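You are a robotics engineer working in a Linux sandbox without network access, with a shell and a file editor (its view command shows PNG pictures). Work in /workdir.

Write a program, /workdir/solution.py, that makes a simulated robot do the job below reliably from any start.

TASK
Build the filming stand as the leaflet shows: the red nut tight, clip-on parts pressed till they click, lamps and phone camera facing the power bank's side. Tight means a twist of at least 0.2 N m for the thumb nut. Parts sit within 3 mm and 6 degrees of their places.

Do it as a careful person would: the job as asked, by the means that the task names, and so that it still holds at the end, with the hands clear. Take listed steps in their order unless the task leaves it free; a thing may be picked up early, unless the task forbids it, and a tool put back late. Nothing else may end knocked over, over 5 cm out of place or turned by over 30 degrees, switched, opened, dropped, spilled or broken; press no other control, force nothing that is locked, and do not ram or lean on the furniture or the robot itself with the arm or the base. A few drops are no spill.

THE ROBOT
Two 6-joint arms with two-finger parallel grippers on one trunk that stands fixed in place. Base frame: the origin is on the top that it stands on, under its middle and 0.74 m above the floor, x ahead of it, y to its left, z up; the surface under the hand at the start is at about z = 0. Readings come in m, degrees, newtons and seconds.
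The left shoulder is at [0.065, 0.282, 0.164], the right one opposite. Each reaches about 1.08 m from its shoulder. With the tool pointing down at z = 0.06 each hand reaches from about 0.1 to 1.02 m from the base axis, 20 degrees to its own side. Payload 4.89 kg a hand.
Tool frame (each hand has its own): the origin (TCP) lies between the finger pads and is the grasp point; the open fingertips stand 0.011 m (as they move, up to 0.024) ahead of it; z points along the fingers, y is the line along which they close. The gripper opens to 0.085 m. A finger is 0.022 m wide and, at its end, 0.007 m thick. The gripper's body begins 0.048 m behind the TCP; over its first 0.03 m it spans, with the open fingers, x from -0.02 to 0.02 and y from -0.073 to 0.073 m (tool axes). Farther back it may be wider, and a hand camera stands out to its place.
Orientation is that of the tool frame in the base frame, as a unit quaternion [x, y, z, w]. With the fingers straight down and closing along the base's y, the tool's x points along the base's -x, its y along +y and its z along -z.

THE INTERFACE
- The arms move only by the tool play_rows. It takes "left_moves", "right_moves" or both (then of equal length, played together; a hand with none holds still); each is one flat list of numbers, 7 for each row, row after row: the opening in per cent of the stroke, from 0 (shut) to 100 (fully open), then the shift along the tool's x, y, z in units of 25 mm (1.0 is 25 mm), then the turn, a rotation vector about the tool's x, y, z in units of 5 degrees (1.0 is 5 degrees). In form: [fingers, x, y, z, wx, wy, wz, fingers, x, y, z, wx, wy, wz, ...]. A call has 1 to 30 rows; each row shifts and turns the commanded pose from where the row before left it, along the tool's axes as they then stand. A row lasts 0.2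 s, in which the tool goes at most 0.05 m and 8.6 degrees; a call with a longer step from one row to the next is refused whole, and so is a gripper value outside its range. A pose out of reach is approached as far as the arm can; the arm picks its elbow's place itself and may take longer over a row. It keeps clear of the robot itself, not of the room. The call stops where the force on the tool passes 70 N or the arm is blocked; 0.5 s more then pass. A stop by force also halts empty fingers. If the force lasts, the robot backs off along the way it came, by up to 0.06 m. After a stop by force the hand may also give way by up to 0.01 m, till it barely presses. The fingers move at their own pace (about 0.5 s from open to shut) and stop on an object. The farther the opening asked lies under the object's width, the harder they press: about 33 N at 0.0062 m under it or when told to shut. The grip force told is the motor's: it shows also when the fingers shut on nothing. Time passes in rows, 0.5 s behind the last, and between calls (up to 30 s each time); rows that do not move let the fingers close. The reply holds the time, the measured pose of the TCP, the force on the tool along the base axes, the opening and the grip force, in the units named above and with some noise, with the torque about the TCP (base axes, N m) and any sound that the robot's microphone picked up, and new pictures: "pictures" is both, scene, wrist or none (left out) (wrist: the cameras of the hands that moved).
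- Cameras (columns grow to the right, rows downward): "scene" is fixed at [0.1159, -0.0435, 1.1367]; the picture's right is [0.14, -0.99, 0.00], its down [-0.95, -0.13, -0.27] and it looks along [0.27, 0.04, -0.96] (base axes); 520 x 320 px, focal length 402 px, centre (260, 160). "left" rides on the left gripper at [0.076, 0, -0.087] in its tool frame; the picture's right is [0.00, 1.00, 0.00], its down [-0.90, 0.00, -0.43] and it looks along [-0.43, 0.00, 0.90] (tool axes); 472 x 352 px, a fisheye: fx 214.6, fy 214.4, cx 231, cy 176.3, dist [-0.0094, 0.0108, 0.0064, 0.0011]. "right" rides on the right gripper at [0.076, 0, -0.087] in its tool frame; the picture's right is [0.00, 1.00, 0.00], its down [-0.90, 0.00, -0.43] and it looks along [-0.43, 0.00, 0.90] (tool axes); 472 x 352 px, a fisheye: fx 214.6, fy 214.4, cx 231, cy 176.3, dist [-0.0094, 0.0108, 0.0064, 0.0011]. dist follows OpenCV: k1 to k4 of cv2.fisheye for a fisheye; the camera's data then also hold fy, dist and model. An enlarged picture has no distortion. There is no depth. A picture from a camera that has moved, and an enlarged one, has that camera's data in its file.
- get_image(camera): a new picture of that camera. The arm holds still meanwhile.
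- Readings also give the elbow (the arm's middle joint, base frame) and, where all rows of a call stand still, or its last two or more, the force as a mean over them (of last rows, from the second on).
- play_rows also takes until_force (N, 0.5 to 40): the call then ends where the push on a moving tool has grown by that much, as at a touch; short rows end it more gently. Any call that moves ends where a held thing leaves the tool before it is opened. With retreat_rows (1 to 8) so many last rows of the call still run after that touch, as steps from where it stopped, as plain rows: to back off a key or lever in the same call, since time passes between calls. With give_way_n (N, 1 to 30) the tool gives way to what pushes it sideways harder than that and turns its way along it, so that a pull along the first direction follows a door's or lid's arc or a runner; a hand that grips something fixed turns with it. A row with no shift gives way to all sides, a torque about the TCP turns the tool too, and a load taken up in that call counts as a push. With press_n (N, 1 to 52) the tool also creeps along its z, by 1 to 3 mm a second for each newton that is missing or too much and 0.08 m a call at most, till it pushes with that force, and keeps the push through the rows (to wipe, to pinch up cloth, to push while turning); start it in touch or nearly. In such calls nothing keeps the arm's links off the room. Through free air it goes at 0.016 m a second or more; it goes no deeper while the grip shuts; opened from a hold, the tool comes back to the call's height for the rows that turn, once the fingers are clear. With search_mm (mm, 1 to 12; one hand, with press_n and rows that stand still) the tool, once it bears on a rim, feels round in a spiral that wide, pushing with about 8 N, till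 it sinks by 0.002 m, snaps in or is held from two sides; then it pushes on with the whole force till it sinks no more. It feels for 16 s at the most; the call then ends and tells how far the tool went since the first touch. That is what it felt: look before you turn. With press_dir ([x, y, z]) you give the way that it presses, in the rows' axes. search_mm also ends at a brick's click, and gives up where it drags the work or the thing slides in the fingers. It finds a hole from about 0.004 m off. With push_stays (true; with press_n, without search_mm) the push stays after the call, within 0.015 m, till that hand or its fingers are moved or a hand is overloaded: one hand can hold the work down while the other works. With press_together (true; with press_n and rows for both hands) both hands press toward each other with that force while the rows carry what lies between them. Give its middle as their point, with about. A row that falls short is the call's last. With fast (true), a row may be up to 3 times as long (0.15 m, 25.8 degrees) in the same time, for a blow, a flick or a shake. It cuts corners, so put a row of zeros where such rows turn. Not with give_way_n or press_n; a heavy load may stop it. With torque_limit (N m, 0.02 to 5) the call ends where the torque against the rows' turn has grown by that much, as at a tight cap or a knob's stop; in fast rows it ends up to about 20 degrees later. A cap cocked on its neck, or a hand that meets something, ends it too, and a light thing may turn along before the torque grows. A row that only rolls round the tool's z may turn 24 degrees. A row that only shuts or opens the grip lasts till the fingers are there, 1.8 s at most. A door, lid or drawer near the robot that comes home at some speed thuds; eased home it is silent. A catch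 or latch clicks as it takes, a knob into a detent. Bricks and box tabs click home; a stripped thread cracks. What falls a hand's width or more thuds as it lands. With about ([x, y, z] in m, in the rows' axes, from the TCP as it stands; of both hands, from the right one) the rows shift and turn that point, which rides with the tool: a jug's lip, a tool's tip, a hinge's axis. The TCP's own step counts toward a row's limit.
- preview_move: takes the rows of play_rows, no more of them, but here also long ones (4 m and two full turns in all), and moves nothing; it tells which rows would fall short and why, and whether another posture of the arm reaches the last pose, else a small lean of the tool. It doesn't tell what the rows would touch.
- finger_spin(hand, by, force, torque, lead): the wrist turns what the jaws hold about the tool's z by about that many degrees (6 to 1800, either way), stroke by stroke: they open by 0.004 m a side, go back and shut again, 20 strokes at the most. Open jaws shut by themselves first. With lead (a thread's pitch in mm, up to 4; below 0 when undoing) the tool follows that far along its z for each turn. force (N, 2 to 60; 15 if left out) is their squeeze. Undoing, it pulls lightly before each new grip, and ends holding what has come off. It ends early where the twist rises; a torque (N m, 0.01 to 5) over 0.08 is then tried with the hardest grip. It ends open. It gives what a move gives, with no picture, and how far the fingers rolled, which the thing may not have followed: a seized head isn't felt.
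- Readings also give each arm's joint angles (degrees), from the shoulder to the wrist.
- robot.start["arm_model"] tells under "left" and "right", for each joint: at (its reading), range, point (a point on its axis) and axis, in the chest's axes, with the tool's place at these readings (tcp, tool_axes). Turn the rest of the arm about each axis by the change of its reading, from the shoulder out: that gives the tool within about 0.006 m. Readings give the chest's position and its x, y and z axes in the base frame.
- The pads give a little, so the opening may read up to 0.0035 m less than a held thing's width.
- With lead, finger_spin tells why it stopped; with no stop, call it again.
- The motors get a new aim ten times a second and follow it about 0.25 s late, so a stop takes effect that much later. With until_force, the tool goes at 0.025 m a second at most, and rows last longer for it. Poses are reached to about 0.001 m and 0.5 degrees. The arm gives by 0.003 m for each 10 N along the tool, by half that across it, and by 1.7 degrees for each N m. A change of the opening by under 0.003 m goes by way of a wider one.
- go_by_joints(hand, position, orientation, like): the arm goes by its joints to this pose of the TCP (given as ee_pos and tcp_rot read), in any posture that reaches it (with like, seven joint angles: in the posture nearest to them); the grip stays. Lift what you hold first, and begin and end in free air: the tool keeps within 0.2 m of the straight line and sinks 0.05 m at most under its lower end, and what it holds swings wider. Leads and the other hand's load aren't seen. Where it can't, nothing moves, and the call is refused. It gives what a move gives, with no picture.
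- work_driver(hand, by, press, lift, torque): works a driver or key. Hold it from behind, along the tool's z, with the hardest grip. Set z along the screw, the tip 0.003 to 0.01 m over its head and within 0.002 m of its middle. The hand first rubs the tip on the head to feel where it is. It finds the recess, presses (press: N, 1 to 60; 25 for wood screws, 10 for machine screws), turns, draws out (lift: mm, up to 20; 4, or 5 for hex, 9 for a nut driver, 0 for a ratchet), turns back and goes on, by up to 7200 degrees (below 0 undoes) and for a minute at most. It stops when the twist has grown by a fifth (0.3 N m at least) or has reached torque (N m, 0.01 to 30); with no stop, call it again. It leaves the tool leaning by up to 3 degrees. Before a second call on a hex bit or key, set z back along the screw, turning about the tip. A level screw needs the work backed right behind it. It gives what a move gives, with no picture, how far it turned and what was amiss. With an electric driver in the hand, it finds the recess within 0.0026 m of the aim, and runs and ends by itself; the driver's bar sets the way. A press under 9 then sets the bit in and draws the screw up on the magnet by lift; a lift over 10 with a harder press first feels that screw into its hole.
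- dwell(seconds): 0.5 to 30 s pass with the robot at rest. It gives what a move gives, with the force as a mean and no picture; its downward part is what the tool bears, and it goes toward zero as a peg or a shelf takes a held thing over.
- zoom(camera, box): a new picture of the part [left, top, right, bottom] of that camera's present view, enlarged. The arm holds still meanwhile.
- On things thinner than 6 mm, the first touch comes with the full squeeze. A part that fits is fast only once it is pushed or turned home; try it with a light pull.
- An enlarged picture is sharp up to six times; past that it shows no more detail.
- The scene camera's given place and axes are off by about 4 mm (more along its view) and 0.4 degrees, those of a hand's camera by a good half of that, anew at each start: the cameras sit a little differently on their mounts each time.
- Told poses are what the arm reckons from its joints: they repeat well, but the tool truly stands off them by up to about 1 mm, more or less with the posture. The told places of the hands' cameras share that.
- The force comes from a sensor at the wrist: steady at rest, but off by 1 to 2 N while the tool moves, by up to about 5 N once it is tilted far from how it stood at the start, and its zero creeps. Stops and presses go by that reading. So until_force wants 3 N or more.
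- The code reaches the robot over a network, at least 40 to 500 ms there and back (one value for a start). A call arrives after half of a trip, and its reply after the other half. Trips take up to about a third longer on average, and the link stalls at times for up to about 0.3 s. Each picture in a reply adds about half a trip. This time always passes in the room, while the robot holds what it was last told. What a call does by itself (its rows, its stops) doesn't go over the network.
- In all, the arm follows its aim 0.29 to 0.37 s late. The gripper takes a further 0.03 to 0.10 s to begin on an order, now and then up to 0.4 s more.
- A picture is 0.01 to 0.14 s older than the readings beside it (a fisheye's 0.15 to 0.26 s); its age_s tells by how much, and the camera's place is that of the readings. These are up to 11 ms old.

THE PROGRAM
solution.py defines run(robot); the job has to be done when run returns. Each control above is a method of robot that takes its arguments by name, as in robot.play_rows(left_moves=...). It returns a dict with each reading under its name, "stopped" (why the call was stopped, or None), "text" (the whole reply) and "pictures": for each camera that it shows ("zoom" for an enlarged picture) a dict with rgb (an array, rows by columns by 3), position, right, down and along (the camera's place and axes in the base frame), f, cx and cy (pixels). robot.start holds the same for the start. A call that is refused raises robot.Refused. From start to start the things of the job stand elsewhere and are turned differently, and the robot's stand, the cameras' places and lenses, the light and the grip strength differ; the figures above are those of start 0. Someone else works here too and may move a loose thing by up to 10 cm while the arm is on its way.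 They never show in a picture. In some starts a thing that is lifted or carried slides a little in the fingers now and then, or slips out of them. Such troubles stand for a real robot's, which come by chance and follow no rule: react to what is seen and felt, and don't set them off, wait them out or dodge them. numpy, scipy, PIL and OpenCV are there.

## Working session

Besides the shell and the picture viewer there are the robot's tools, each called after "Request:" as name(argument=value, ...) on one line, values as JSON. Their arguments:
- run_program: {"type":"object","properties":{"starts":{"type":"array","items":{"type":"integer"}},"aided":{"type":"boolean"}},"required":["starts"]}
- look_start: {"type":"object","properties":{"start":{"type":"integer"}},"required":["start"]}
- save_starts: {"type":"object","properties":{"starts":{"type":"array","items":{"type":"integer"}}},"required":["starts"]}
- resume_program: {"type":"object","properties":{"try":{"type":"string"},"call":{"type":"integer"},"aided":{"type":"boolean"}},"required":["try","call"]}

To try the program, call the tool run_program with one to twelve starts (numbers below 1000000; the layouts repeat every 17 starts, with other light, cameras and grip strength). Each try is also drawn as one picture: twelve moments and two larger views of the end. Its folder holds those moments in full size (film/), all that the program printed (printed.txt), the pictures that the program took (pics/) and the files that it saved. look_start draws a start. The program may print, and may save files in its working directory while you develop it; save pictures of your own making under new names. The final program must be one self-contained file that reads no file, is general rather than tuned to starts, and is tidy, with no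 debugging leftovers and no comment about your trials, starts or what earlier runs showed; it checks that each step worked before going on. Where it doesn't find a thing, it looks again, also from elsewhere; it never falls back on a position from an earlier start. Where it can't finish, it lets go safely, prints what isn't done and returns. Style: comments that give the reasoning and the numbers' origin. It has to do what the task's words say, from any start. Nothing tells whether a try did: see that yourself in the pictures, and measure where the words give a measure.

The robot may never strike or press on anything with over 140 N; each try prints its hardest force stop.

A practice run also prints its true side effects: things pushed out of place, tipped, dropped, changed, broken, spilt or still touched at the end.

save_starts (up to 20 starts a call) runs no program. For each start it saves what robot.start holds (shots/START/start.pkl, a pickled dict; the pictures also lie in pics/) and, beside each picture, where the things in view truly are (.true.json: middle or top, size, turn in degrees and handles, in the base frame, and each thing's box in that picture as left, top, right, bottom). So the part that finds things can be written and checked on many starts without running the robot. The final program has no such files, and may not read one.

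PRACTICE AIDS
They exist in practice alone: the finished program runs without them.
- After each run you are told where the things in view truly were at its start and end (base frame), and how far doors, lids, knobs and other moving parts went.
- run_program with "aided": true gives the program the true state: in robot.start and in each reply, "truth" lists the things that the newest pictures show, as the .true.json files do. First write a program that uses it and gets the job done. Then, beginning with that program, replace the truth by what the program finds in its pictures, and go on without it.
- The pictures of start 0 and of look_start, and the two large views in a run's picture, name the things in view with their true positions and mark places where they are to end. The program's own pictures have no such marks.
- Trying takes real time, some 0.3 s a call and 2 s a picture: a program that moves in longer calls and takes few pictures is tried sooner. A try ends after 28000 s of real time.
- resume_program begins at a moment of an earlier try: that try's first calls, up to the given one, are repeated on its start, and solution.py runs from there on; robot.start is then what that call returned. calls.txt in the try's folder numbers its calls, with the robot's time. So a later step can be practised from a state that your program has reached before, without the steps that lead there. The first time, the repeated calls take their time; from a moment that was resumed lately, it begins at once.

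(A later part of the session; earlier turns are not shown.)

View /workdir/runs/036_start155/film.png

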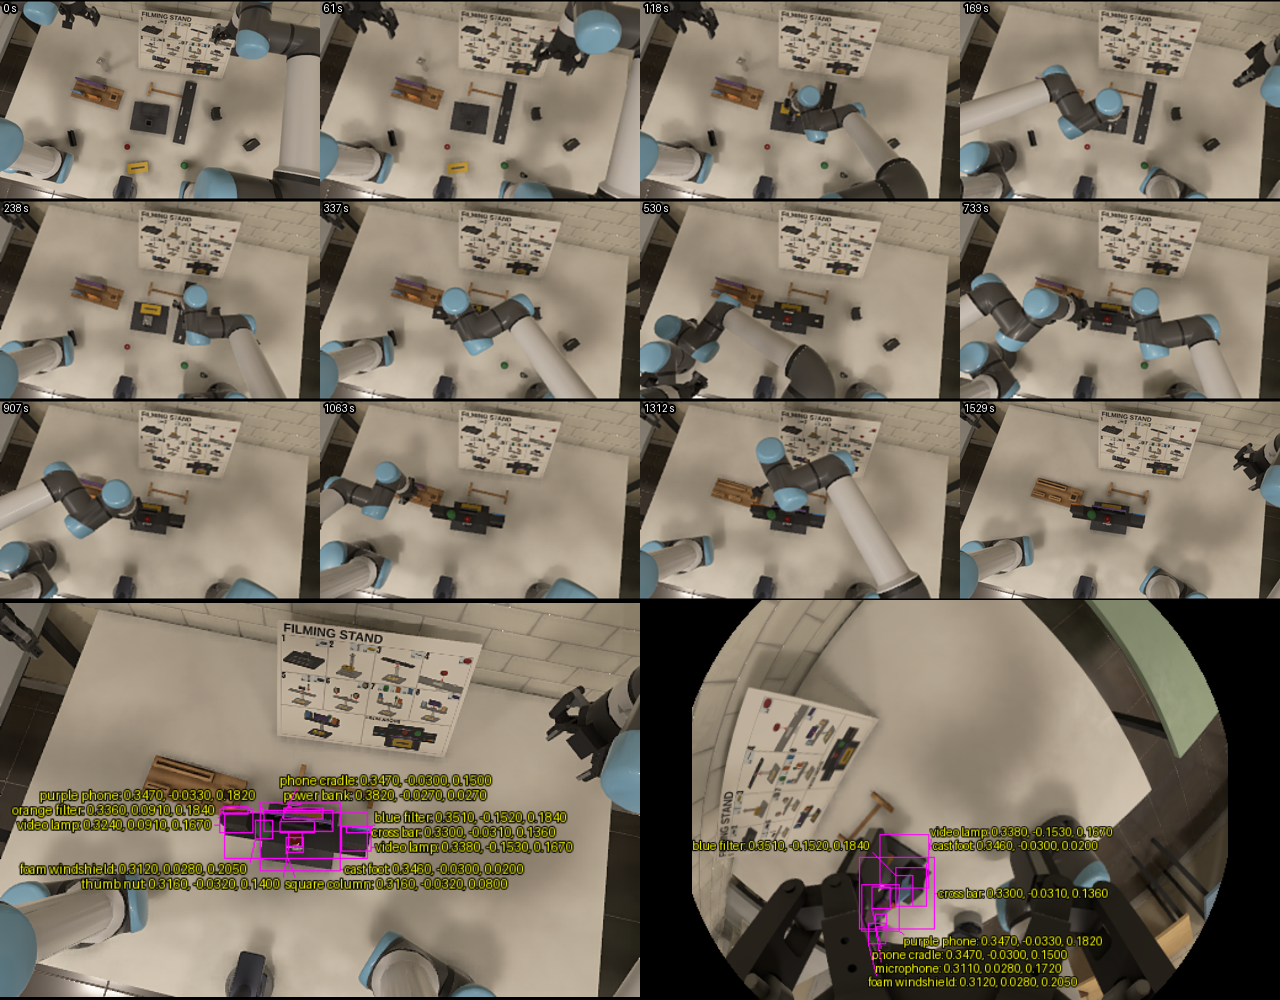

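View /workdir/runs/036_start146/film.png

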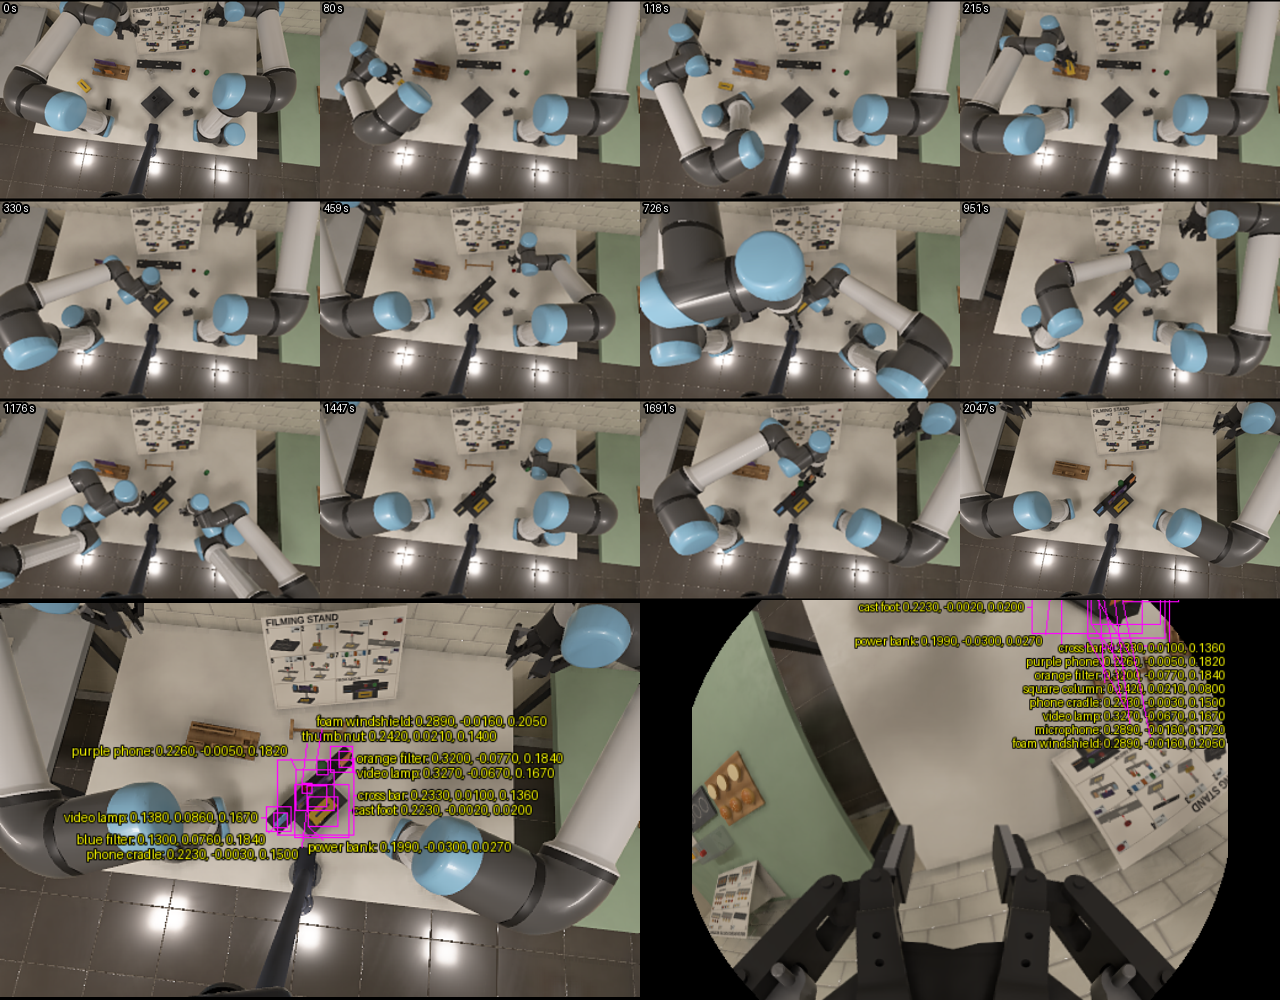

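```bash
cd /workdir && grep -n -i "phone" solution.py | cut -c1-190 | head -60; grep -n "def confirm" -A48 solution.py | cut -c1-150
```

```text
701:    "microphone": Shape([disc(0, 0, 12.8, 0, 12.6, "dark"), disc(0, 0, 7.85, 12.6, 56, "pale"),
710:    "phone": Shape([box(-68, 68, -4, 4, 0, 66, "purple", 1.5), box(-63, 63, 3, 4.05, 5, 61, "glass"),
726:THIN = ("phone", "blue filter", "orange filter")  # these can't stand by themselves
741:    ("microphone", "bar", (60, 15, 8), 12, True),
744:    ("windshield", "microphone", (0, 0, 51), 24, True),
747:    ("phone", "cradle", (0, 0, 15), 16, False))}
1586:SEARCH_ORDER = ("leaflet", "foot", "bar", "block", "bar rest", "left lamp", "right lamp", "cradle", "microphone",
1587:                "power bank", "nut", "windshield", "phone", "blue filter", "orange filter", "column")
1814:    def facing(self, phone):
1815:        """The phone's noted pose or, where a look for its lenses says so, that pose turned round or over.
1817:        views, others = self.circle(phone.centre, 0.07, [yaw_of(phone.T) / DEG + 90]), self.room.around(phone)
1819:        return max([phone.T] + overturned(phone.shape, phone.T),
1820:                   key=lambda T: likeness(phone.shape, T, views, others) + 0.12 * (T is phone.T))
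1868:    "microphone": [(0, 16, (0, 0, 42))],
1874:    "phone": [(0, 8, (x, 0, 36)) for x in (0, 16, -16)],
1877:TURNS = {"power bank": 2, "column": 4, "nut": 12, "microphone": 12, "cradle": 2, "windshield": 12,
2613:        seen = self.scout.facing(thing) if thing.kind == "phone" else thing.T
2616:            raise Trouble("the phone's lenses aren't at its top on the power bank's side")
1783:    def confirm(self, arm, thing, focus=None):
1784-        """Set a standing thing's pose right by a close look; False if it isn't there."""
1785-        base = self.room.base(thing)
1786-        views = self.look(arm, self.room.whole(base), thing.centre if focus is None else focus)
1787-        if not self.refit_base(thing, views):
1788-            return False
1789-        if base is not thing:
1790-            fit = self.fit(thing, views[-1:], x=0.0015, y=0.0015, rz=2 * DEG, z=0.0003)
1791-            if fit.support >= SHARP:
1792-                self.room.shift(thing, fit.T)
1793-        return True
1794-
1795-    def height_over_seat(self, thing, arm):
1796-        """How far over its noted place a mounted part is seen, or None if it isn't seen there. A glance
1797-        by the arm, if one is given, can only tell that all is well; else it is looked at from round about."""
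1798-        def measure(views, heights):
1799-            self.refit_base(thing, views)
1800-            fits = [self.fit(thing, views, start=raised(thing.T, height), z=0.002,
1801-                             x=0.0015, y=0.0015, rx=2 * DEG, ry=2 * DEG, rz=2 * DEG)
1802-                    for height in heights]
1803-            fit = max(fits, key=lambda fit: fit.merit)
1804-            off = apply(fit.T, thing.shape.centre) - thing.centre
1805-            lined_up = np.hypot(*off[:2]) < 0.003 and apart(fit.T, thing.T)[1] < 5 * DEG
1806-            return off[2] if fit.seen > 0.3 and fit.score > 0.5 and lined_up else None
1807-
1808-        height = measure(self.look(arm, thing, thing.centre), [0]) if arm else None
1809-        if height is None or height > 1.5 * MM:
1810-            views = self.circle(thing.centre, thing.shape.reach + 0.02)
1811-            height = measure(views, np.arange(0, STEPS[thing.name].depth, 0.004)) if views else None
1812-        return height
1813-
1814-    def facing(self, phone):
1815-        """The phone's noted pose or, where a look for its lenses says so, that pose turned round or over.
1816-        Its outline is the same all four ways, and lying screen up it shows nothing that tells top from bottom."""
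1817-        views, others = self.circle(phone.centre, 0.07, [yaw_of(phone.T) / DEG + 90]), self.room.around(phone)
1818-        # Either of the two tints, the purple and the glass, makes up about half of the likeness.
1819-        return max([phone.T] + overturned(phone.shape, phone.T),
1820-                   key=lambda T: likeness(phone.shape, T, views, others) + 0.12 * (T is phone.T))
1821-
1822-    def look_in_hand(self, arm):
1823-        """Note how the held part sits; False if it can't be made out.
1824-
1825-        One picture tells distance badly (1 to 2 mm). So the part is taken to have slid only along the line in which
1826-        its weight pulls, by up to the pads' length, unless a hold that is off sideways or turned fits far better."""
1827-        thing, others, pivot = arm.load, self.room.around(arm.load), arm.T[:3, 3]
1828-        if thing.kind in THIN and arm.width < 0.01:  # It is seen edge on, which tells nothing; touch has to.
1829-            return True
1830-        axes = arm.T @ pose(turn=(0, np.arctan2(-arm.T[2, 0], 0.05 - arm.T[2, 2]), 0))
1831-        down = axes[:3, 2]
```

```bash
cd /workdir && sed -n 2355,2700p solution.py | cut -c1-150
```

```text
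    def unload(self, arm):
        """Let the held part down by feel just as it hangs: on the open table or, failing that, where the hand is."""
        thing, posture = arm.load, self.room.posture(arm)
        lowest = np.vstack([posture.hand, posture.cargo])[:, 2].min()
        for spot in self.spots(thing)[:72:6]:
            if self.scout.visit(arm, moved(arm.T, (*(spot[:3, 3] - thing.centre)[:2], 0.05 - lowest))):
                break
        arm.follow([raised(arm.aim, -0.4)], step=0.002, until_force=4)
        self.let_go(arm, arm.width)
        thing.missing = True
        return True

    def set_down(self, arm):
        return arm.load.kind not in THIN and self.put_down(arm) or self.lay_down(arm) or self.unload(arm)

    def regrip(self, arm):
        """Give up a grip that is no good for mounting, for a better one if possible."""
        self.scout.look_in_hand(arm)
        if not (arm.load.kind not in THIN and self.put_down(arm) or self.hand_over(arm) or self.lay_down(arm)):
            self.unload(arm)

    # ---- Mounting a part

    def vantages(self, arm, over):
        """Poses beside the one over the seat from which the camera sees the seat past
        the held part, and from which the hand can slide across."""
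        room, thing, things = self.room, arm.load, self.room.standing()
        host, _, depth, _ = STEPS[thing.name]
        seat = apply(self.seat(thing), [(0, 0, depth * k) for k in (0.5, 1)])
        across = unit(over[:3, 1] * (1, 1, 0))
        away = unit(np.cross(across, (0, 0, 1)))
        for back, side in ((25, 0), (0, 40), (0, -40), (45, 0), (25, 55), (25, -55), (0, 20), (0, -20), (0, 0)):
            T = moved(over, (back * away + side * across) * MM)
            in_view = [(thing.shape, T @ arm.hold),
                       (gripper(round(arm.width / MM))[0], T)] + room.standing(self.things[host])
            eye = apply(T, self.scout.eyes.in_tool[arm.hand][:3, 3])
            if (abs(side) + back < 25 or not hidden(eye, seat, in_view, 0.002).any()) and all(
                    room.gap(arm, room.posture(arm, between(T, over, s)), things) > 0.003 for s in (0, 0.5)):
                yield T

    def offer(self, arm, turn):
        """Bring the held part just over its seat, by a close look at both.
        Returns the tool's pose at which the part is home."""
        thing = arm.load
        host, depth = self.things[STEPS[thing.name].host], STEPS[thing.name].depth

        def home():
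            return self.seat(thing) @ turn @ inv(arm.hold)

        # Where two looks don't show the seat, the stand has more likely been moved than
        # that a third one is right; only the last try with a grip goes on looking.
        looks = 0
        for T in itertools.islice(self.vantages(arm, raised(home(), depth + ABOVE)), 4):
            if looks == 2 and arm.tries:
                break
            try:
                self.room.travel(arm, T, then=[raised(home(), depth), home()])
            except NoWay:
                continue
            looks += 1
            mouth = apply(self.seat(thing), (0, 0, 0.7 * depth))
            if self.scout.look_in_hand(arm) and self.scout.confirm(arm, host, mouth):
                arm.go([raised(home(), depth + ABOVE)], step=0.01, settle=1)
                if not arm.follow([raised(home(), depth + 0.005)], step=0.002, until_force=4):
                    arm.home_in(raised(home(), depth + 0.005), arm.hold[:3, 3], 0.3 * MM)
                    return home()
                # It has touched the rim early, so it has slid down in the fingers.
                arm.hold = inv(arm.T) @ raised(thing.T, home()[2, 3] + depth - arm.T[2, 3])
                arm.go([raised(arm.aim, ABOVE)], step=0.005)
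                raise Trouble(f"the {thing.name} hangs lower than it seemed to")
        if not looks:
            raise NoWay(f"there is no clear way to the place of the {thing.name}")
        self.things["foot"].missing = True
        raise Trouble(f"the {thing.name} and its place can't be made out")

    def sink(self, arm, floor, due):
        """Let the hand down towards this height till so many catches are shut or it bears
        firmly, and ease off. Returns the height that was left, which is none after the click.

        A sideways push of a few newtons on the bar springs the column's catch, so the hand
        gives way to it between steps, by a little less than the arm's own 0.15 mm a newton."""
        arm.follow([arm.aim], settle=2)
        rest, touch, since = arm.force, 1.0, len(self.room.sounds)
        for _ in range(80):
            left, felt = arm.T[2, 3] - floor, arm.force - rest
            # Should the column's catch have sprung meanwhile, the count stays short;
            # then a click near home is the part's.
            clicking = left < 0.004 and due < np.inf
            clicked = self.clicks(since) >= due or clicking and "snap" in self.room.sounds[since:]
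            if clicked or felt[2] > (16 if clicking else 7) or left < -OVERSHOOT:  # The catches take 3 to 8 N.
                break
            aside = moved(arm.aim, felt * (1, 1, 0) * 0.12 * MM * (np.hypot(*felt[:2]) > 1))
            if felt[2] > 2.5 or left < 0.003 or abs(left - touch) < 0.0015:
                arm.follow([raised(aside, -0.5 * MM)], settle=3)
            elif arm.follow([raised(aside, -min(0.007, left - 0.002))], step=0.5 * MM, settle=3, until_force=3.5):
                touch = arm.T[2, 3] - floor
                arm.follow([arm.aim], settle=2)
        arm.follow([raised(arm.aim, 0.25 * MM * max(felt[2] - 1, 0))])
        return 0.0 if clicked or self.clicks(since) >= due else left

    def insert(self, arm, floor):
        """Lower the part into its seat, where the tool is at this height, and press it till it clicks if it
        clips on. Where it lands on the rim it is lifted and tried a little to the side. Returns the height left."""
        thing, step, aim = arm.load, STEPS[arm.load.name], arm.aim
        due = max(self.clicks(), self.catches()) + 1 if step.clips else np.inf
        # Home is nearer than half way to the lowest ledge, that of the power bank's pocket or the column's boss.
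        # The nut sinks by 2.4 mm onto the stud's tip, and has to be turned from
        # there. Thin parts drop in by themselves.
        near = {"nut": step.depth - 1.2 * MM, "power bank": 0.0035, "bar": 0.0035}.get(thing.name, step.depth / 3)
        near = min(step.depth - 0.003, 0.03) if thing.kind in THIN else near
        left = self.sink(arm, floor, due)
        if not -OVERSHOOT < left < near:  # It may have slid since the last look.
            hold = arm.hold
            self.scout.look_in_hand(arm)
            slid = (arm.T @ hold)[2, 3] - thing.T[2, 3]
            floor, left = floor + slid, left - slid
            if slid < -0.003:
                left = self.sink(arm, floor, due)
        pecks = list(PECKS)
        while left >= near and pecks:
            if thing.kind in THIN and self.in_slot(arm):
                return left
            arm.go([raised(arm.aim, floor + step.depth + 0.005 - arm.T[2, 3])], step=0.003)
            arm.follow([moved(raised(aim, arm.aim[2, 3] - aim[2, 3]), thing.T[:3, :2] @ pecks.pop(0) * MM)])
            left = self.sink(arm, floor, due)
        if left >= near or left < -OVERSHOOT and thing.kind not in THIN:
            arm.go([raised(arm.aim, step.depth + ABOVE - min(left, 0))], step=0.005)
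            self.scout.recheck(self.things["foot"])
            raise Trouble(f"the {thing.name} stopped {left / MM:+.0f} mm from its seat")
        return left

    @staticmethod
    def in_slot(arm):
        """Whether a thin part that stopped early is home all the same, having slid down in the fingers. Lifted a
        little and wagged across by 1.5 mm each way, it then meets its slot's walls with about 2 N each."""
        aim, across, forces = raised(arm.aim, 0.002), arm.load.T[:3, 1], []
        for way in (0, 1, -1, 0):
            arm.follow([moved(aim, way * 0.0015 * across)], settle=3)
            forces.append(arm.force @ across)
        return forces[2] - forces[1] > 2.5

    def press(self, thing, due):
        """Push a mounted part home with the shut fingertips, on top of whatever sits on it."""
        room, found = self.room, []
        points = room.whole(thing).points
        top = (*thing.T[:2, 3], points[np.hypot(*(points - thing.T[:3, 3])[:, :2].T) < 0.008, 2].max())
        for arm, yaw, tilt in itertools.product(room.arms.values(), range(0, 360, 30), (0, 20, -20)):
            at = tool_down(top, yaw * DEG, tilt * DEG) @ pose((-0.011 * np.sign(tilt), 0, -fingertip(0)))
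            postures = [Posture(arm, raised(at, h), 0) for h in (0.004, 0.012, 0.05)]
            gaps = [room.gap(arm, posture, room.standing()) for posture in postures]
            if min(gaps) > 0.002:
                effort = np.abs(postures[0].q - arm.q).max() + abs(tilt) / 10 - min(gaps[1:]) / MM
                found.append((effort, arm, at))
        for _, arm, at in sorted(found, key=lambda way: way[0])[:12]:
            arm.set_fingers(0)
            if self.scout.visit(arm, raised(at, 0.05)):
                if not arm.follow([raised(at, 0.012)], step=0.005, until_force=5):
                    self.sink(arm, at[2, 3], due)
                arm.go([raised(arm.aim, 0.05)], step=0.01)
                return

    def secure(self, suspects):
        """If a catch has not been heard to shut, or has sprung, press these parts in turn."""
        for thing in suspects:
            if self.clicks() < self.catches() and thing.host and STEPS[thing.name].clips:
                self.press(thing, self.clicks() + 1)
        return self.clicks() >= self.catches()

    def screw_down(self, arm, home):
        """Run the nut down in strokes of the wrist and tighten it. Returns the twist that it took."""
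        arm.load, start, turns, twist = None, arm.T[:3, 3], 0.0, 0.0
        # Opened by more than 2.5 mm a side, the fingers' corners would catch the cradle's rail.
        opening = 0.032

        def leeway():
            return np.array(arm.reply[arm.hand + " joints allow a turn about the tool's z of"]) * DEG

        def grip_anew(back):
            """Returns the sensor's zero, as read with the fingers open."""
            # The commanded pose drifts by about 1 mm a stroke; the nut's place follows from the turns.
            arm.set_fingers(opening)
            arm.roll(back, 23 * DEG)
            place = (*start[:2], max(start[2] - turns * PITCH, home[2, 3]))
            arm.follow([moved(arm.aim, place - arm.T[:3, 3])], settle=2)
            zero = arm.twist
            arm.set_fingers(0)
            return zero

        def tighten():
            zero, most = grip_anew(min(leeway().max() - 150 * DEG, -DEG)), 0.0
            for k in range(30):
                arm.roll(2 * DEG, 2 * DEG)
                most = max(most, arm.twist - zero)
                if most > TIGHT or k > 8 and most < 0.05:  # the latter: the nut still runs free
                    return most
            # A weak grip rides over the nut's ten corners; a brisk turn gives it less time to.
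            return TIGHT if arm.roll(76 * DEG, 8 * DEG, torque_limit=TIGHT) and most > TIGHT / 2 else most

        while turns < 14 and twist < TIGHT_ENOUGH:
            before = arm.q[5]
            stopped = arm.roll(leeway().max() - 10 * DEG, 14 * DEG, PITCH, torque_limit=0.08)
            turns += max(abs(arm.q[5] - before) / (2 * np.pi), 0.2 * bool(stopped and turns > 6))
            twist = tighten() if stopped else 0.0
            if twist < TIGHT_ENOUGH:
                grip_anew(leeway().min() + 10 * DEG)
        # The twist turns the column by its play of 2 degrees and out of its catch in the foot.
        arm.roll(-2.5 * DEG, 2.5 * DEG)
        arm.push(0.006, 7)
        arm.set_fingers(opening)
        return twist

    def line_up(self, arm):
        """Bring the held part over its seat. Returns the tool's pose at which
        the part is home, or None if it can't be mounted with this grip."""
        thing, height = arm.load, self.perch(arm.load)
        off_axis = np.hypot(*arm.hold[:2, 3]) > MM or abs(arm.hold[2, 2]) < np.cos(5 * DEG)
        if not arm.tries or thing.kind == "nut" and off_axis and height is None:
            return None
        arm.tries -= 1
        if height is not None:
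            return raised(arm.T, -height)
        for S in itertools.islice(self.reachable(arm, self.seat(thing), STEPS[thing.name].depth + ABOVE), 3):
            try:
                return self.offer(arm, inv(self.seat(thing)) @ S)
            except NoWay:
                continue
        return None

    def install(self, arm, home):
        """Mount the part that is held over its seat, let go, and see that it stays there."""
        thing, width = arm.load, arm.width
        try:
            left = self.insert(arm, home[2, 3])
        except Trouble:
            # If it has slid out onto its seat, the fingers may have caught the stand as well, and would drag that.
            if arm.load and arm.width < width and arm.T[2, 3] < home[2, 3] + STEPS[thing.name].depth + 0.002:
                self.let_go(arm, width)
                thing.missing = True
            raise
        if thing.kind == "nut":
            self.room.make_way(arm, [home @ flat(0, 0, 0, a) for a in np.arange(0, 360, 30) * DEG])
            left, self.twist = 0.0, self.screw_down(arm, home)
        self.let_go(arm, arm.width)
        self.check(thing, arm if abs(left) < 0.002 else None)

    def check(self, thing, arm=None):
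        """Press what hasn't clicked, and see that the part is in its place; by a
        glance first, if an arm stands over it."""
        thing.T, thing.host = self.seat(thing), self.things[STEPS[thing.name].host]
        self.secure([self.things["column"], thing])
        height = self.scout.height_over_seat(thing, arm)
        if height is None:
            thing.host, thing.missing = None, True
            raise Trouble(f"the {thing.name} isn't seen in its place")
        if not self.is_home(thing, height):
            thing.host, thing.T = None, raised(thing.T, height)
            raise Trouble(f"the {thing.name} isn't fast, and stands {height / MM:.0f} mm over its seat")
        seen = self.scout.facing(thing) if thing.kind == "phone" else thing.T
        if seen is not thing.T:
            thing.host, thing.T = None, seen
            raise Trouble("the phone's lenses aren't at its top on the power bank's side")

    def is_home(self, thing, height):
        """Within the 3 mm that are allowed, less the 0.5 mm that a look may be off."""
        return height is not None and height < 0.0025 and (thing.kind != "nut" or self.twist > TIGHT_ENOUGH)

    def holder(self):
        return next((arm for arm in self.room.arms.values() if arm.load), None)

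    def persist(self, thing, action):
        """Try an action on a part till it returns True, looking anew for what went missing."""
        for _ in range(TRIES):
            try:
                for other in (self.things["foot"], thing):
                    if other.missing:
                        self.scout.find(other)
                if action():
                    return
            except Hopeless:
                raise
            except Trouble as trouble:
                print(f"Trying again: {trouble}.")
        raise Trouble(f"{TRIES} tries at the {thing.name} failed")

    def mount(self, thing):
        def action():
            if not self.holder():
                if self.is_home(thing, self.perch(thing)):
                    self.check(thing)
                    return True
                self.secure([self.things["column"]])
            arm = self.holder() or self.take(thing)
            home = self.line_up(arm)
            if home is None:
                self.regrip(arm)
            else:
                self.install(arm, home)
            return thing.host is not None

        self.persist(thing, action)

    def move_aside(self, thing):
        self.persist(thing, lambda: self.set_down(self.holder() or self.take(thing, direct=False)))

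    def hemmed_in(self):
        """The loose parts that the stand, once it has grown, would leave no fair grip on."""
        loose = [self.things[name] for name in STEPS if not self.things[name].host]
        places, seats, found = [t.T for t in loose], [self.seat(t) for t in loose], []
        for thing, seat in zip(loose, seats):
            near = shape_gap(thing.shape, thing.T, self.things["bar"].points * (1, 1, 0), within=0.15) < 0.15
            after_bar = self.things["bar"] in loose[:loose.index(thing)]
            if near and after_bar and not any(True for _ in self.direct(thing, thing.T, 2)):
                found.append(thing)
            thing.T = seat
        for thing, place in zip(loose, places):
            thing.T = place
        return [thing for thing in found if thing.kind not in THIN]

    def build(self):
        self.scout.survey()
        for name in STEPS:
            if name == "bar":
                for thing in self.hemmed_in():
                    self.move_aside(thing)
            if not self.things[name].host:
                self.mount(self.things[name])
        if not self.secure([self.things[name] for name in STEPS]):
            self.faults.append("not every catch was heard to shut")

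    def stand_clear(self, arm):
        """Set down whatever the hand still holds, and take it away."""
        if arm.load:
            self.set_down(arm)
        self.room.park(arm)


def run(robot):
    builder = Builder(robot)
    for task in (builder.build, *(functools.partial(builder.stand_clear, arm) for arm in builder.room.arms.values())):
        try:
            task()
        except (Trouble, robot.Refused) as trouble:
            builder.faults.append(str(trouble))
    left = [f"the {name} isn't mounted" for name in STEPS if not builder.things[name].host]
    print("Not done: " + "; ".join(builder.faults + left) + "." if builder.faults or left else "The stand is built.")
```

```bash
cd /workdir && tail -45 runs/036_start151/calls.txt | cut -c1-170; ls runs/036_start151/pics | tail -20
```

```text
766 1321.3 s play_rows
767 1321.4 s zoom
768 1321.5 s zoom
769 1326.8 s play_rows
770 1327.7 s play_rows
771 1330.8 s play_rows
772 1331.7 s play_rows
773 1332.6 s play_rows
774 1333.7 s play_rows
775 1335.1 s play_rows
776 1336.6 s play_rows
777 1338.1 s play_rows
778 1339.6 s play_rows
779 1341.1 s play_rows
780 1342.6 s play_rows
781 1343.8 s play_rows
782 1348.1 s play_rows
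783 1349.0 s play_rows
784 1353.3 s play_rows
785 1354.2 s play_rows
786 1357.3 s play_rows
787 1358.2 s play_rows
788 1359.6 s play_rows
789 1361.1 s play_rows
790 1362.6 s play_rows
791 1364.1 s play_rows
792 1365.6 s play_rows
793 1367.0 s play_rows
794 1368.5 s play_rows
795 1370.0 s play_rows
796 1371.5 s play_rows
797 1372.8 s play_rows
798 1374.7 s play_rows
799 1376.8 s play_rows
800 1377.7 s play_rows
801 1377.7 s zoom
802 1379.6 s preview_move
803 1384.5 s play_rows
804 1385.3 s play_rows
805 1385.4 s zoom
806 1385.8 s preview_move
807 1390.5 s play_rows
808 1391.5 s play_rows
809 1391.7 s preview_move
810 1393.7 s play_rows
736_zoom.json
736_zoom.png
741_zoom.json
741_zoom.png
757_zoom.json
757_zoom.png
758_zoom.json
758_zoom.png
803_zoom.json
803_zoom.png
809_zoom.json
809_zoom.png
824_zoom.json
824_zoom.png
825_zoom.json
825_zoom.png
859_zoom.json
859_zoom.png
863_zoom.json
863_zoom.png
```

```bash
cd /workdir && sed -n 690,760p solution.py | cut -c1-150; grep -n "^PECKS" -B3 -A3 solution.py; grep -n "def seat" -A14 solution.py; grep -n "def perch" -A18 solution.py; sed -n 1822,1860p solution.py; ls runs/036_start151/pics | grep -v zoom | head
```

```text
    "power bank": Shape([box(-46, 46, -22, 22, 0, 22, "yellow", 2.0), box(-29, 29, -3.5, 3.5, 21, 22.05, "label")]),
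    "column": Shape([box(-18, 18, -18, 18, 106, 110, "metal", 0.4), box(-6.9, 6.9, -6.9, 6.9, 110, 117.5, "metal", 1.2),
                     disc(0, 0, 3.8, 117.5, 126.3, "pale"), disc(0, 0, 3.8, 126.3, 128, "pale", 2.7),
                     box(-10, 10, -10, 10, 0, 106, "pale", 0.8)]),
    "bar": Shape(both_sides(7.3, 150, -28, 28, 0, 8, "dark", 0.4)
                 + [box(-7.3, 7.3, -28, 6.7, 0, 8, "dark", 0.4), box(-7.3, 7.3, 21.3, 28, 0, 8, "dark", 0.4),
                    box(-20, 20, -20, -14, 8, 18, "bright", 1.2), disc(60, 15, 4, 8, 19, "bright")]
                 + both_sides(114, 130, -2, 6, 8, 18, "bright", 1.2), spacing=2.0),
    "nut": Shape([disc(0, 0, 13.15, 0, 10.8, "red")], [bore(0, 0, 4.1, 10.8), bore(0, 0, 4.1, 0, -1)], 1.0),
    "cradle": Shape([box(-36, 36, -10, 10, 10, 15, "dark"), box(-36, 36, -10, -4.3, 15, 31, "dark"),
                     box(-36, 36, 4.3, 10, 15, 31, "dark")] + frame(0, 0, (36, 10), (20.3, 3.3), 0, 10, "dark")),
    "microphone": Shape([disc(0, 0, 12.8, 0, 12.6, "dark"), disc(0, 0, 7.85, 12.6, 56, "pale"),
                         disc(0, 0, 7.95, 56, 73, "dark"), disc(0, 0, 7.95, 73, 75, "dark", 6)], spacing=1.2),
    "lamp": Shape([box(-17, 17, -13, 13, 0, 12, "dark"), box(-27, 27, -13, 13, 12, 66, "dark"),
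                   box(-27, 27, -20.6, -13, 12, 16.5, "dark"), box(-23, 23, -13.05, -12, 17, 63, "bright")]
                  + both_sides(23.7, 27, -17.2, -13, 16.5, 60.3, "dark")
                  + both_sides(19.1, 27, -20.6, -17.2, 16.5, 60.3, "dark")),
    "windshield": Shape([disc(0, 0, 16, 0, 26, "green")] + dome(16, 26, "green"), [bore(0, 0, 9, 0, -1)], 1.2),
    "blue filter": Shape([box(-23, 23, -1.5, 1.5, 0, 68, "blue", 0.5)]),
    "orange filter": Shape([box(-23, 23, -1.5, 1.5, 0, 68, "orange", 0.5)]),
    "phone": Shape([box(-68, 68, -4, 4, 0, 66, "purple", 1.5), box(-63, 63, 3, 4.05, 5, 61, "glass"),
                    box(-55, -46, -4.05, -3, 46.5, 55.5, "glass"), box(-42, -33, -4.05, -3, 46.5, 55.5, "glass")]),
    "block": Shape([box(-120, 120, -50, 50, 0, 10, "wood")]
                   + frame(-35, 29, (75, 11), (68.7, 4.8), 10, 26, "wood")
                   + frame(-79.5, -31, (30.5, 8), (24, 2.3), 10, 26, "wood")
                   + frame(2.5, -31, (30.5, 8), (24, 2.3), 10, 26, "wood")
                   + frame(91.5, 0, (19, 19), (11, 11), 10, 28, "wood"), spacing=3.0),
    "bar rest": Shape(both_sides(84, 96, -35, 35, 0, 12, "wood") + [box(-84, 84, -6, 6, 0, 6, "wood")], spacing=2.0),
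    # The leaflet leans; the two finished stands printed at its foot serve to find it.
    "leaflet": Shape([box(25, 179, 36, 62, -3, 0.3, "ink", 0), box(59, 145, 10, 74, -3, 0.3, "ink", 0),
                      box(-141, -60, 52, 72, -3, 0.05, "ink"), box(-125, -80, 15, 29, -3, 0.05, "ink"),
                      box(-210, 210, 0, 322, -3, 0, "pale"), box(-200, 200, 30, 310, -20, -3, "pale")], spacing=4.0),
}

# How things stand at the start, where that isn't simply upright on the table. The block's
# floor is 10 mm up, and it has a socket for the column. The bar lies on its 12 mm high rest, or with one edge on it.
THIN = ("phone", "blue filter", "orange filter")  # these can't stand by themselves
RESTS = {"leaflet": [pose(turn=(55 * DEG, 0, 0))], **{name: [flat(0, 0, 0.01)] for name in THIN},
         "column": [np.eye(4), flat(0, 0, 0.01)],
         "bar": [flat(0, 0, 0.011)] + [pose((0, 0, 0.008), (roll * DEG, 0, 0)) for roll in (-15, 15)]}

# The leaflet's steps in order: the part, its host, its place on that, how deep the two engage,
# and whether it clips on. Bank and column are one step; the column would be in the hand's way.
# Left and right are as the leaflet shows them, from the power bank's side.
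Step = collections.namedtuple("Step", "host place depth clips")
STEPS = {name: Step(host, np.array(place) * MM, depth * MM, clips) for name, host, place, depth, clips in (
    ("power bank", "foot", (0, -36, 16), 7, False),
    ("column", "foot", (0, 30, 16), 24, True),
    ("bar", "column", (0, -14, 110), 18, False),
    ("nut", "bar", (0, 14, 8), 10, False),
    ("cradle", "bar", (0, -17, 8), 10, True),
    ("microphone", "bar", (60, 15, 8), 12, True),
    ("left lamp", "bar", (-122, 2, 8), 10, True),
    ("right lamp", "bar", (122, 2, 8), 10, True),
    ("windshield", "microphone", (0, 0, 51), 24, True),
    ("blue filter", "left lamp", (0, -15.1, 16.5), 50, False),
    ("orange filter", "right lamp", (0, -15.1, 16.5), 50, False),
    ("phone", "cradle", (0, 0, 15), 16, False))}
NAMES = ["leaflet", "foot", "block", "bar rest", *STEPS]

# The robot's middle post with its plate, and the pole that leans back from it
POST = [(Shape([disc(0, 0, 48, 0, 90, "dark"), box(-115, 75, -28, 28, 88, 112, "dark")]), np.eye(4)),
        (Shape([disc(0, 0, 18, 0, 950, "dark")]), pose((-0.004, 0, 0.1), (0, -13.2 * DEG, 0)))]

STROKE = 0.085


def fingertip(opening):
    """How far the fingertips stand ahead of the TCP: 11 mm when open, more as
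    the 57.5 mm links, 37 mm out and 44 mm forward when open, swing in."""
    out = 0.037 - (STROKE - opening) / 2
2128-OVERSHOOT = 0.012  # a part that has sunk so far past its seat has missed it
2129-TRIES = 12
2130-# The sockets' 1 mm chamfers catch a part within 1.4 mm; these shifts (mm) cover all up to 4 mm.
2131:PECKS = [(0, 1.2), (0, -1.2), (1.8, 0), (-1.8, 0), (1.5, 2.2), (-1.5, -2.2), (1.5, -2.2), (-1.5, 2.2),
2132-         (3.4, 0.6), (-3.4, -0.6), (0, 3.4), (0, -3.4)]
2133-
2134-
2142:    def seat(self, thing):
2143-        """Where a part belongs; its host need not be in place yet."""
2144-        step = STEPS[thing.name]
2145-        host = self.things[step.host]
2146-        ahead = flat(0, 0, 0, DRAG * (thing.name == "bar"))
2147-        return (host.T if host.host or host.name == "foot" else self.seat(host)) @ ahead @ pose(step.place)
2148-
2149-    def perch(self, thing):
2150-        """How far over its seat a part is if it is engaged with that, or else None."""
2151-        seat = self.seat(thing)
2152-        off = thing.centre - apply(seat, thing.shape.centre)
2153-        lined_up = np.hypot(*off[:2]) < 0.006 and min(apart(S, thing.T)[1] for S in likenesses(thing, seat)) < 17 * DEG
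2154-        return off[2] if lined_up and -0.005 < off[2] < STEPS[thing.name].depth - 1.2 * MM else None
2155-
2156-    def clicks(self, since=-1):
2149:    def perch(self, thing):
2150-        """How far over its seat a part is if it is engaged with that, or else None."""
2151-        seat = self.seat(thing)
2152-        off = thing.centre - apply(seat, thing.shape.centre)
2153-        lined_up = np.hypot(*off[:2]) < 0.006 and min(apart(S, thing.T)[1] for S in likenesses(thing, seat)) < 17 * DEG
2154-        return off[2] if lined_up and -0.005 < off[2] < STEPS[thing.name].depth - 1.2 * MM else None
2155-
2156-    def clicks(self, since=-1):
2157-        """How many catches are shut, by what was heard: each snaps shut and pops
2158-        open. Or the most that were shut at once since so many sounds had been heard."""
2159-        return np.cumsum([0] + [(sound == "snap") - (sound == "pop") for sound in self.room.sounds])[since:].max()
2160-
2161-    def catches(self):
2162-        """How many should be shut."""
2163-        return sum(step.clips for name, step in STEPS.items() if self.things[name].host)
2164-
2165-    # ---- Taking a part, changing the grip on it and putting it down
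2166-
2167-    def to_seat(self, thing):
    def look_in_hand(self, arm):
        """Note how the held part sits; False if it can't be made out.

        One picture tells distance badly (1 to 2 mm). So the part is taken to have slid only along the line in which
        its weight pulls, by up to the pads' length, unless a hold that is off sideways or turned fits far better."""
        thing, others, pivot = arm.load, self.room.around(arm.load), arm.T[:3, 3]
        if thing.kind in THIN and arm.width < 0.01:  # It is seen edge on, which tells nothing; touch has to.
            return True
        axes = arm.T @ pose(turn=(0, np.arctan2(-arm.T[2, 0], 0.05 - arm.T[2, 2]), 0))
        down = axes[:3, 2]

        def best(starts, searched, **spans):
            fits = [Fit(thing.shape, T, views,
                        freedoms(moved(axes, apply(T, thing.shape.centre) - pivot), **spans), others, searched)
                    for T in starts]
            return max(((fit.merit * min(1, fit.seen / 0.25), fit.T) for fit in fits), key=lambda pair: pair[0])

        # The narrower picture is the sharper one, and nearly always does. A true hold
        # gets 0.6 to 0.95, a false one under 0.6.
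        for shifts in ((0, 0.015), (-0.03, 0.03)):
            views = self.look(arm, thing, thing.centre, *np.outer(shifts, down))
            slides = [moved(thing.T, slide * down) for slide in np.arange(shifts[0] - 0.01, 0.036, 0.005)]
            merit, T = best(slides, 1, z=0.003, x=0.5 * MM, y=0.4 * MM, ry=0.3 * DEG)
            if merit >= 0.6:
                break
        if merit < 0.72:
            turns = [pose(pivot, turn * DEG * axes[:3, 1]) @ pose(-pivot) @ thing.T for turn in (0, 20, -20, 45, -45)]
            free = best([T] + turns * (merit < 0.55), 4, x=0.008, z=0.008,
                        ry=12 * DEG, y=0.6 * MM, rx=0.5 * DEG, rz=0.5 * DEG)
            merit, T = free if free[0] > max(merit + 0.18, 0.6) else (merit, T)
        if merit >= 0.5:
            arm.hold, thing.T = inv(arm.T) @ T, T
        return merit >= 0.5

# ----------------------------------------------------------------------------
# Choosing a hand and a grip
# ----------------------------------------------------------------------------

# For each part, the best first: the direction of the closing line (0: along the part's y),
000_left.json
000_left.png
000_right.json
000_right.png
000_scene.json
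000_scene.png
```

```bash
cd /workdir && sed -n 2195,2226p solution.py; sed -n 2274,2300p solution.py; grep -n "def fit" -A22 solution.py | head -90; sed -n 1866,1880p solution.py; for s in 155 146; do echo == $s; tail -150 runs/036_start$s/calls.txt | awk '{printf "%s:%s ", $1, substr($4,1,4)}'; echo; ls runs/036_start$s/pics | grep png | sort -n | tail -32 | tr '\n' ' '; echo; done
```

```text
            found = itertools.islice(self.handovers(arm, thing, G, width, any_grip), 1)
            return [(0, T, arm.linkage.joints(T @ G)) for _, T, _ in found]

        yield from itertools.islice(self.direct(thing, thing.T, 5), 8 * direct)
        choices, spots = grips(thing.kind) + pinches(thing), [] if thing.kind in THIN else self.spots(thing)[:72:3]
        yield from itertools.islice(plans(self.room, thing, thing.T, choices, to_table), 12)
        yield from itertools.islice(self.direct(thing, thing.T), 12 * direct)
        for any_grip in (False, True):
            yield from itertools.islice(plans(self.room, thing, thing.T, choices,
                                              functools.partial(to_hand, any_grip=any_grip)), 6)

    def take(self, thing, direct=True):
        """Pick a part up, and return the arm that holds it."""
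        tried = []
        for arm, grip, A, B in self.ways(thing, direct):
            # Where there was no way, there is none close by either.
            if any(one is arm and (np.array(apart(T, A @ grip.G)) < (0.004, 5 * DEG)).all() for one, T in tried):
                continue
            tried.append((arm, A @ grip.G))
            arm.set_fingers(opened(grip.width))
            # The other arm makes way now, if possible for the whole course, which spares the load a detour.
            ends = [backed(S @ grip.G, d) for d in (0, STAND_OFF) for S in (A, B)]
            if not self.room.make_way(arm, ends + (self.room.sweep(arm, *ends[2:]) or []), 2 * ARM_GAP):
                self.room.make_way(arm, ends, 2 * ARM_GAP)
            try:
                self.room.travel(arm, backed(A @ grip.G, STAND_OFF), then=[A @ grip.G])
            except NoWay:
                continue
            thing.T = A
            if not self.scout.confirm(arm, thing):
                self.scout.give_up(thing)
                raise Trouble(f"the {thing.name} is no longer where it was")
        arm.set_fingers(0)
        # The pads have centred the part and squared it up.
        off = apply(inv(arm.T), at[:3, 3]) * (1, 0, 1)
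        arm.load, arm.hold, arm.width, arm.tries = thing, pose(off) @ inv(grip.G), width, 2 * grip.firm

    @staticmethod
    def miss(thing, grip, why):
        """Note that a grip has failed, so that the part is looked for and another kind of pinch preferred."""
        thing.missing = True
        thing.misses.append((grip.width, (thing.T @ grip.G)[2, 2]))
        return Trouble(why)

    @staticmethod
    def let_go(arm, width, back=STAND_OFF):
        arm.load = None
        arm.set_fingers(opened(width))
        arm.go([backed(arm.aim, back)], step=0.015)

    def reachable(self, arm, goal, lift):
        """The poses like the goal to which the hand can bring its load, the easiest first."""
        found = berths(self.room, arm, arm.load, goal, inv(arm.hold), arm.width, lift)
        found.sort(key=lambda berth: berth[0] + np.abs(berth[2] - arm.q).max())
        return (S for _, S, _ in found if roomy(self.room, arm, S @ inv(arm.hold), arm.width))

    def put_down(self, arm, rest=np.eye(4)):
        """Set the held part on the open table as in the rest pose, if possible where
        a plain grip leads on to its seat. False if there is no way."""
1748:    def fit(self, thing, views, start=None, **spans):
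1749-        """Fit a thing to pictures, within these spans of the start or else of
1750-        its noted pose, along and about the level axes that lie along the thing."""
1751-        start, searched = thing.T if start is None else start, 3
1752-        if thing.shape.round.all() and abs(start[2, 2]) > 0.9:
1753-            searched -= "rz" in list(spans)[:searched]
1754-            spans.pop("rz", None)
1755-        noted = self.room.things[thing.name]
1756-        others = self.room.around(*([thing] if thing is noted else self.room.family(noted)))
1757-        axes = pose(apply(start, thing.shape.centre), (0, 0, yaw_of(start)))
1758-        return Fit(thing.shape, start, views, freedoms(axes, **spans), others, searched)
1759-
1760-    def refit_base(self, thing, views):
1761-        """Set right the pose of a thing or, if it is mounted, that of the bar or the foot with all
1762-        that is on it, whose many edges rule out mix-ups. False if these pictures don't show it there."""
1763-        base = self.room.base(thing)
1764-        whole = self.room.whole(base)
1765-        spans = dict(x=0.006, y=0.006, rz=min(0.006 / whole.shape.reach, 12 * DEG), z=0.0005)
1766-        if base.kind == "bar":  # it may lie askew on its rest, and has some play on the column
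1767-            spans.update(rz=4 * DEG, z=0.002, rx=3 * DEG, ry=1 * DEG)
1768-        elif not is_level(base.T):
1769-            spans.update(z=0.0015, rx=3 * DEG, ry=3 * DEG)
1770-        fit = self.fit(whole, views, **spans)
--
1897:    def fits(self, shape):
1898-        """Whether nothing but the pads touches the part."""
1899-        return shape_gap(shape, inv(self.G), gripper(round(self.width / MM) + 3)[1]) > MM
1900-
1901-
1902-@functools.cache
1903-def grips(kind):
1904-    """The firm grips on a part, the plainest first."""
1905-    found = []
1906-    for rank, (heading, width, place) in enumerate(GRIPS[kind]):
1907-        for flip, tilt in itertools.product((0,) if kind in TURNS else (0, 180), range(-90, 91, 15)):
1908-            # The grip's place is 8 mm up the pads; tilted, their 11 mm wide corner hangs lowest.
1909-            middle = (np.array(place) + (0, 0, 8 * np.cos(tilt * DEG) + 11 * abs(np.sin(tilt * DEG)))) * MM
1910-            G = tool_down(middle, (heading + flip) * DEG, tilt * DEG) @ pose((0, 0, 8 * MM - fingertip(width * MM)))
1911-            found.append(Grip(G, width * MM, rank + abs(tilt) / 15, True))
1912-    return sorted((grip for grip in found if grip.fits(SHAPES[kind])), key=lambda grip: grip.cost)
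1913-
1914-
1915-def pinches(thing):
1916-    """Grips from above on a part as it lies, the surest first. Their cost
1917-    weighs the part's leverage on the pads against the length that these touch."""
1918-    skin = thing.shape.skin(0.0015)
1919-    middle, up, found = skin.mean(0), thing.T[2, :3], []
    "bar": [(0, 56, (x, 0, z)) for x, z in ((0, 1.5), (0, 3), (0, 4.5), (18, 1.5), (-18, 1.5))],
    "nut": [(0, 27, (0, 0, 4.5))],
    "microphone": [(0, 16, (0, 0, 42))],
    "cradle": [(0, 20, (x, 0, 14)) for x in (0, 14, -14)] + [(90, 72, (0, 0, 14))],
    "lamp": [(90, 54, (0, 0, 38)), (0, 26, (0, 0, 44))],
    "windshield": [(0, 32, (0, 0, 8))],
    "blue filter": [(0, 3, (0, 0, 53))],
    "orange filter": [(0, 3, (0, 0, 53))],
    "phone": [(0, 8, (x, 0, 36)) for x in (0, 16, -16)],
}
# In how many turns about its z a part is the same; the round ones are tried every 30 degrees.
TURNS = {"power bank": 2, "column": 4, "nut": 12, "microphone": 12, "cradle": 2, "windshield": 12,
         "blue filter": 2, "orange filter": 2}
REVERSIBLE = ("nut", "blue filter", "orange filter")  # the same upside down
WELL_BACK = 0.12  # this far behind their grips, two hands that share a part are free of each other
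== 155
685:play 686:play 687:play 688:play 689:play 690:play 691:play 692:play 693:play 694:prev 695:play 696:play 697:play 698:play 699:zoom 700:zoom 701:play 702:play 703:play 704:play 705:play 706:play 707:play 708:play 709:play 710:play 711:play 712:play 713:play 714:play 715:play 716:play 717:play 718:play 719:play 720:play 721:play 722:play 723:play 724:play 725:play 726:play 727:play 728:play 729:play 730:play 731:prev 732:play 733:play 734:prev 735:play 736:play 737:zoom 738:prev 739:play 740:play 741:zoom 742:prev 743:play 744:play 745:play 746:zoom 747:prev 748:play 749:play 750:zoom 751:prev 752:play 753:play 754:zoom 755:prev 756:play 757:play 758:play 759:zoom 760:prev 761:play 762:play 763:zoom 764:prev 765:play 766:play 767:zoom 768:prev 769:play 770:play 771:play 772:zoom 773:prev 774:play 775:play 776:zoom 777:prev 778:play 779:play 780:zoom 781:prev 782:play 783:play 784:play 785:zoom 786:prev 787:play 788:play 789:zoom 790:prev 791:play 792:play 793:zoom 794:prev 795:play 796:play 797:play 798:zoom 799:prev 800:play 801:play 802:zoom 803:prev 804:play 805:play 806:zoom 807:prev 808:play 809:play 810:play 811:zoom 812:prev 813:play 814:play 815:zoom 816:prev 817:play 818:play 819:zoom 820:prev 821:play 822:play 823:play 824:zoom 825:prev 826:play 827:play 828:play 829:zoom 830:prev 831:play 832:prev 833:play 834:play 
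619_zoom.png 620_zoom.png 665_zoom.png 670_zoom.png 686_zoom.png 687_zoom.png 732_zoom.png 738_zoom.png 754_zoom.png 755_zoom.png 793_zoom.png 797_zoom.png 802_zoom.png 806_zoom.png 810_zoom.png 816_zoom.png 820_zoom.png 824_zoom.png 829_zoom.png 833_zoom.png 838_zoom.png 843_zoom.png 847_zoom.png 851_zoom.png 856_zoom.png 860_zoom.png 864_zoom.png 870_zoom.png 874_zoom.png 878_zoom.png 883_zoom.png 888_zoom.png 
== 146
864:play 865:play 866:play 867:play 868:play 869:play 870:play 871:play 872:play 873:play 874:play 875:play 876:play 877:play 878:play 879:play 880:play 881:play 882:play 883:play 884:play 885:play 886:play 887:play 888:play 889:play 890:play 891:play 892:play 893:play 894:play 895:play 896:play 897:play 898:play 899:play 900:play 901:play 902:play 903:play 904:play 905:zoom 906:play 907:prev 908:play 909:play 910:zoom 911:play 912:play 913:play 914:play 915:play 916:play 917:play 918:play 919:play 920:play 921:play 922:prev 923:play 924:play 925:play 926:play 927:play 928:zoom 929:zoom 930:play 931:play 932:play 933:play 934:play 935:play 936:play 937:play 938:play 939:play 940:play 941:play 942:play 943:play 944:play 945:play 946:play 947:play 948:play 949:play 950:prev 951:play 952:play 953:prev 954:play 955:play 956:zoom 957:prev 958:play 959:play 960:zoom 961:prev 962:play 963:play 964:play 965:zoom 966:prev 967:play 968:play 969:zoom 970:prev 971:play 972:play 973:zoom 974:prev 975:play 976:play 977:play 978:zoom 979:prev 980:play 981:play 982:zoom 983:prev 984:play 985:play 986:zoom 987:prev 988:play 989:play 990:play 991:zoom 992:prev 993:play 994:play 995:zoom 996:prev 997:play 998:play 999:zoom 1000:prev 1001:play 1002:play 1003:play 1004:zoom 1005:prev 1006:play 1007:play 1008:zoom 1009:prev 1010:play 1011:prev 1012:play 1013:play 
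776_zoom.png 780_zoom.png 785_zoom.png 790_zoom.png 806_zoom.png 807_zoom.png 808_zoom.png 833_zoom.png 842_zoom.png 858_zoom.png 859_zoom.png 897_zoom.png 903_zoom.png 918_zoom.png 919_zoom.png 966_zoom.png 971_zoom.png 989_zoom.png 990_zoom.png 1018_zoom.png 1022_zoom.png 1027_zoom.png 1031_zoom.png 1035_zoom.png 1040_zoom.png 1044_zoom.png 1048_zoom.png 1054_zoom.png 1058_zoom.png 1062_zoom.png 1067_zoom.png 1071_zoom.png 
```

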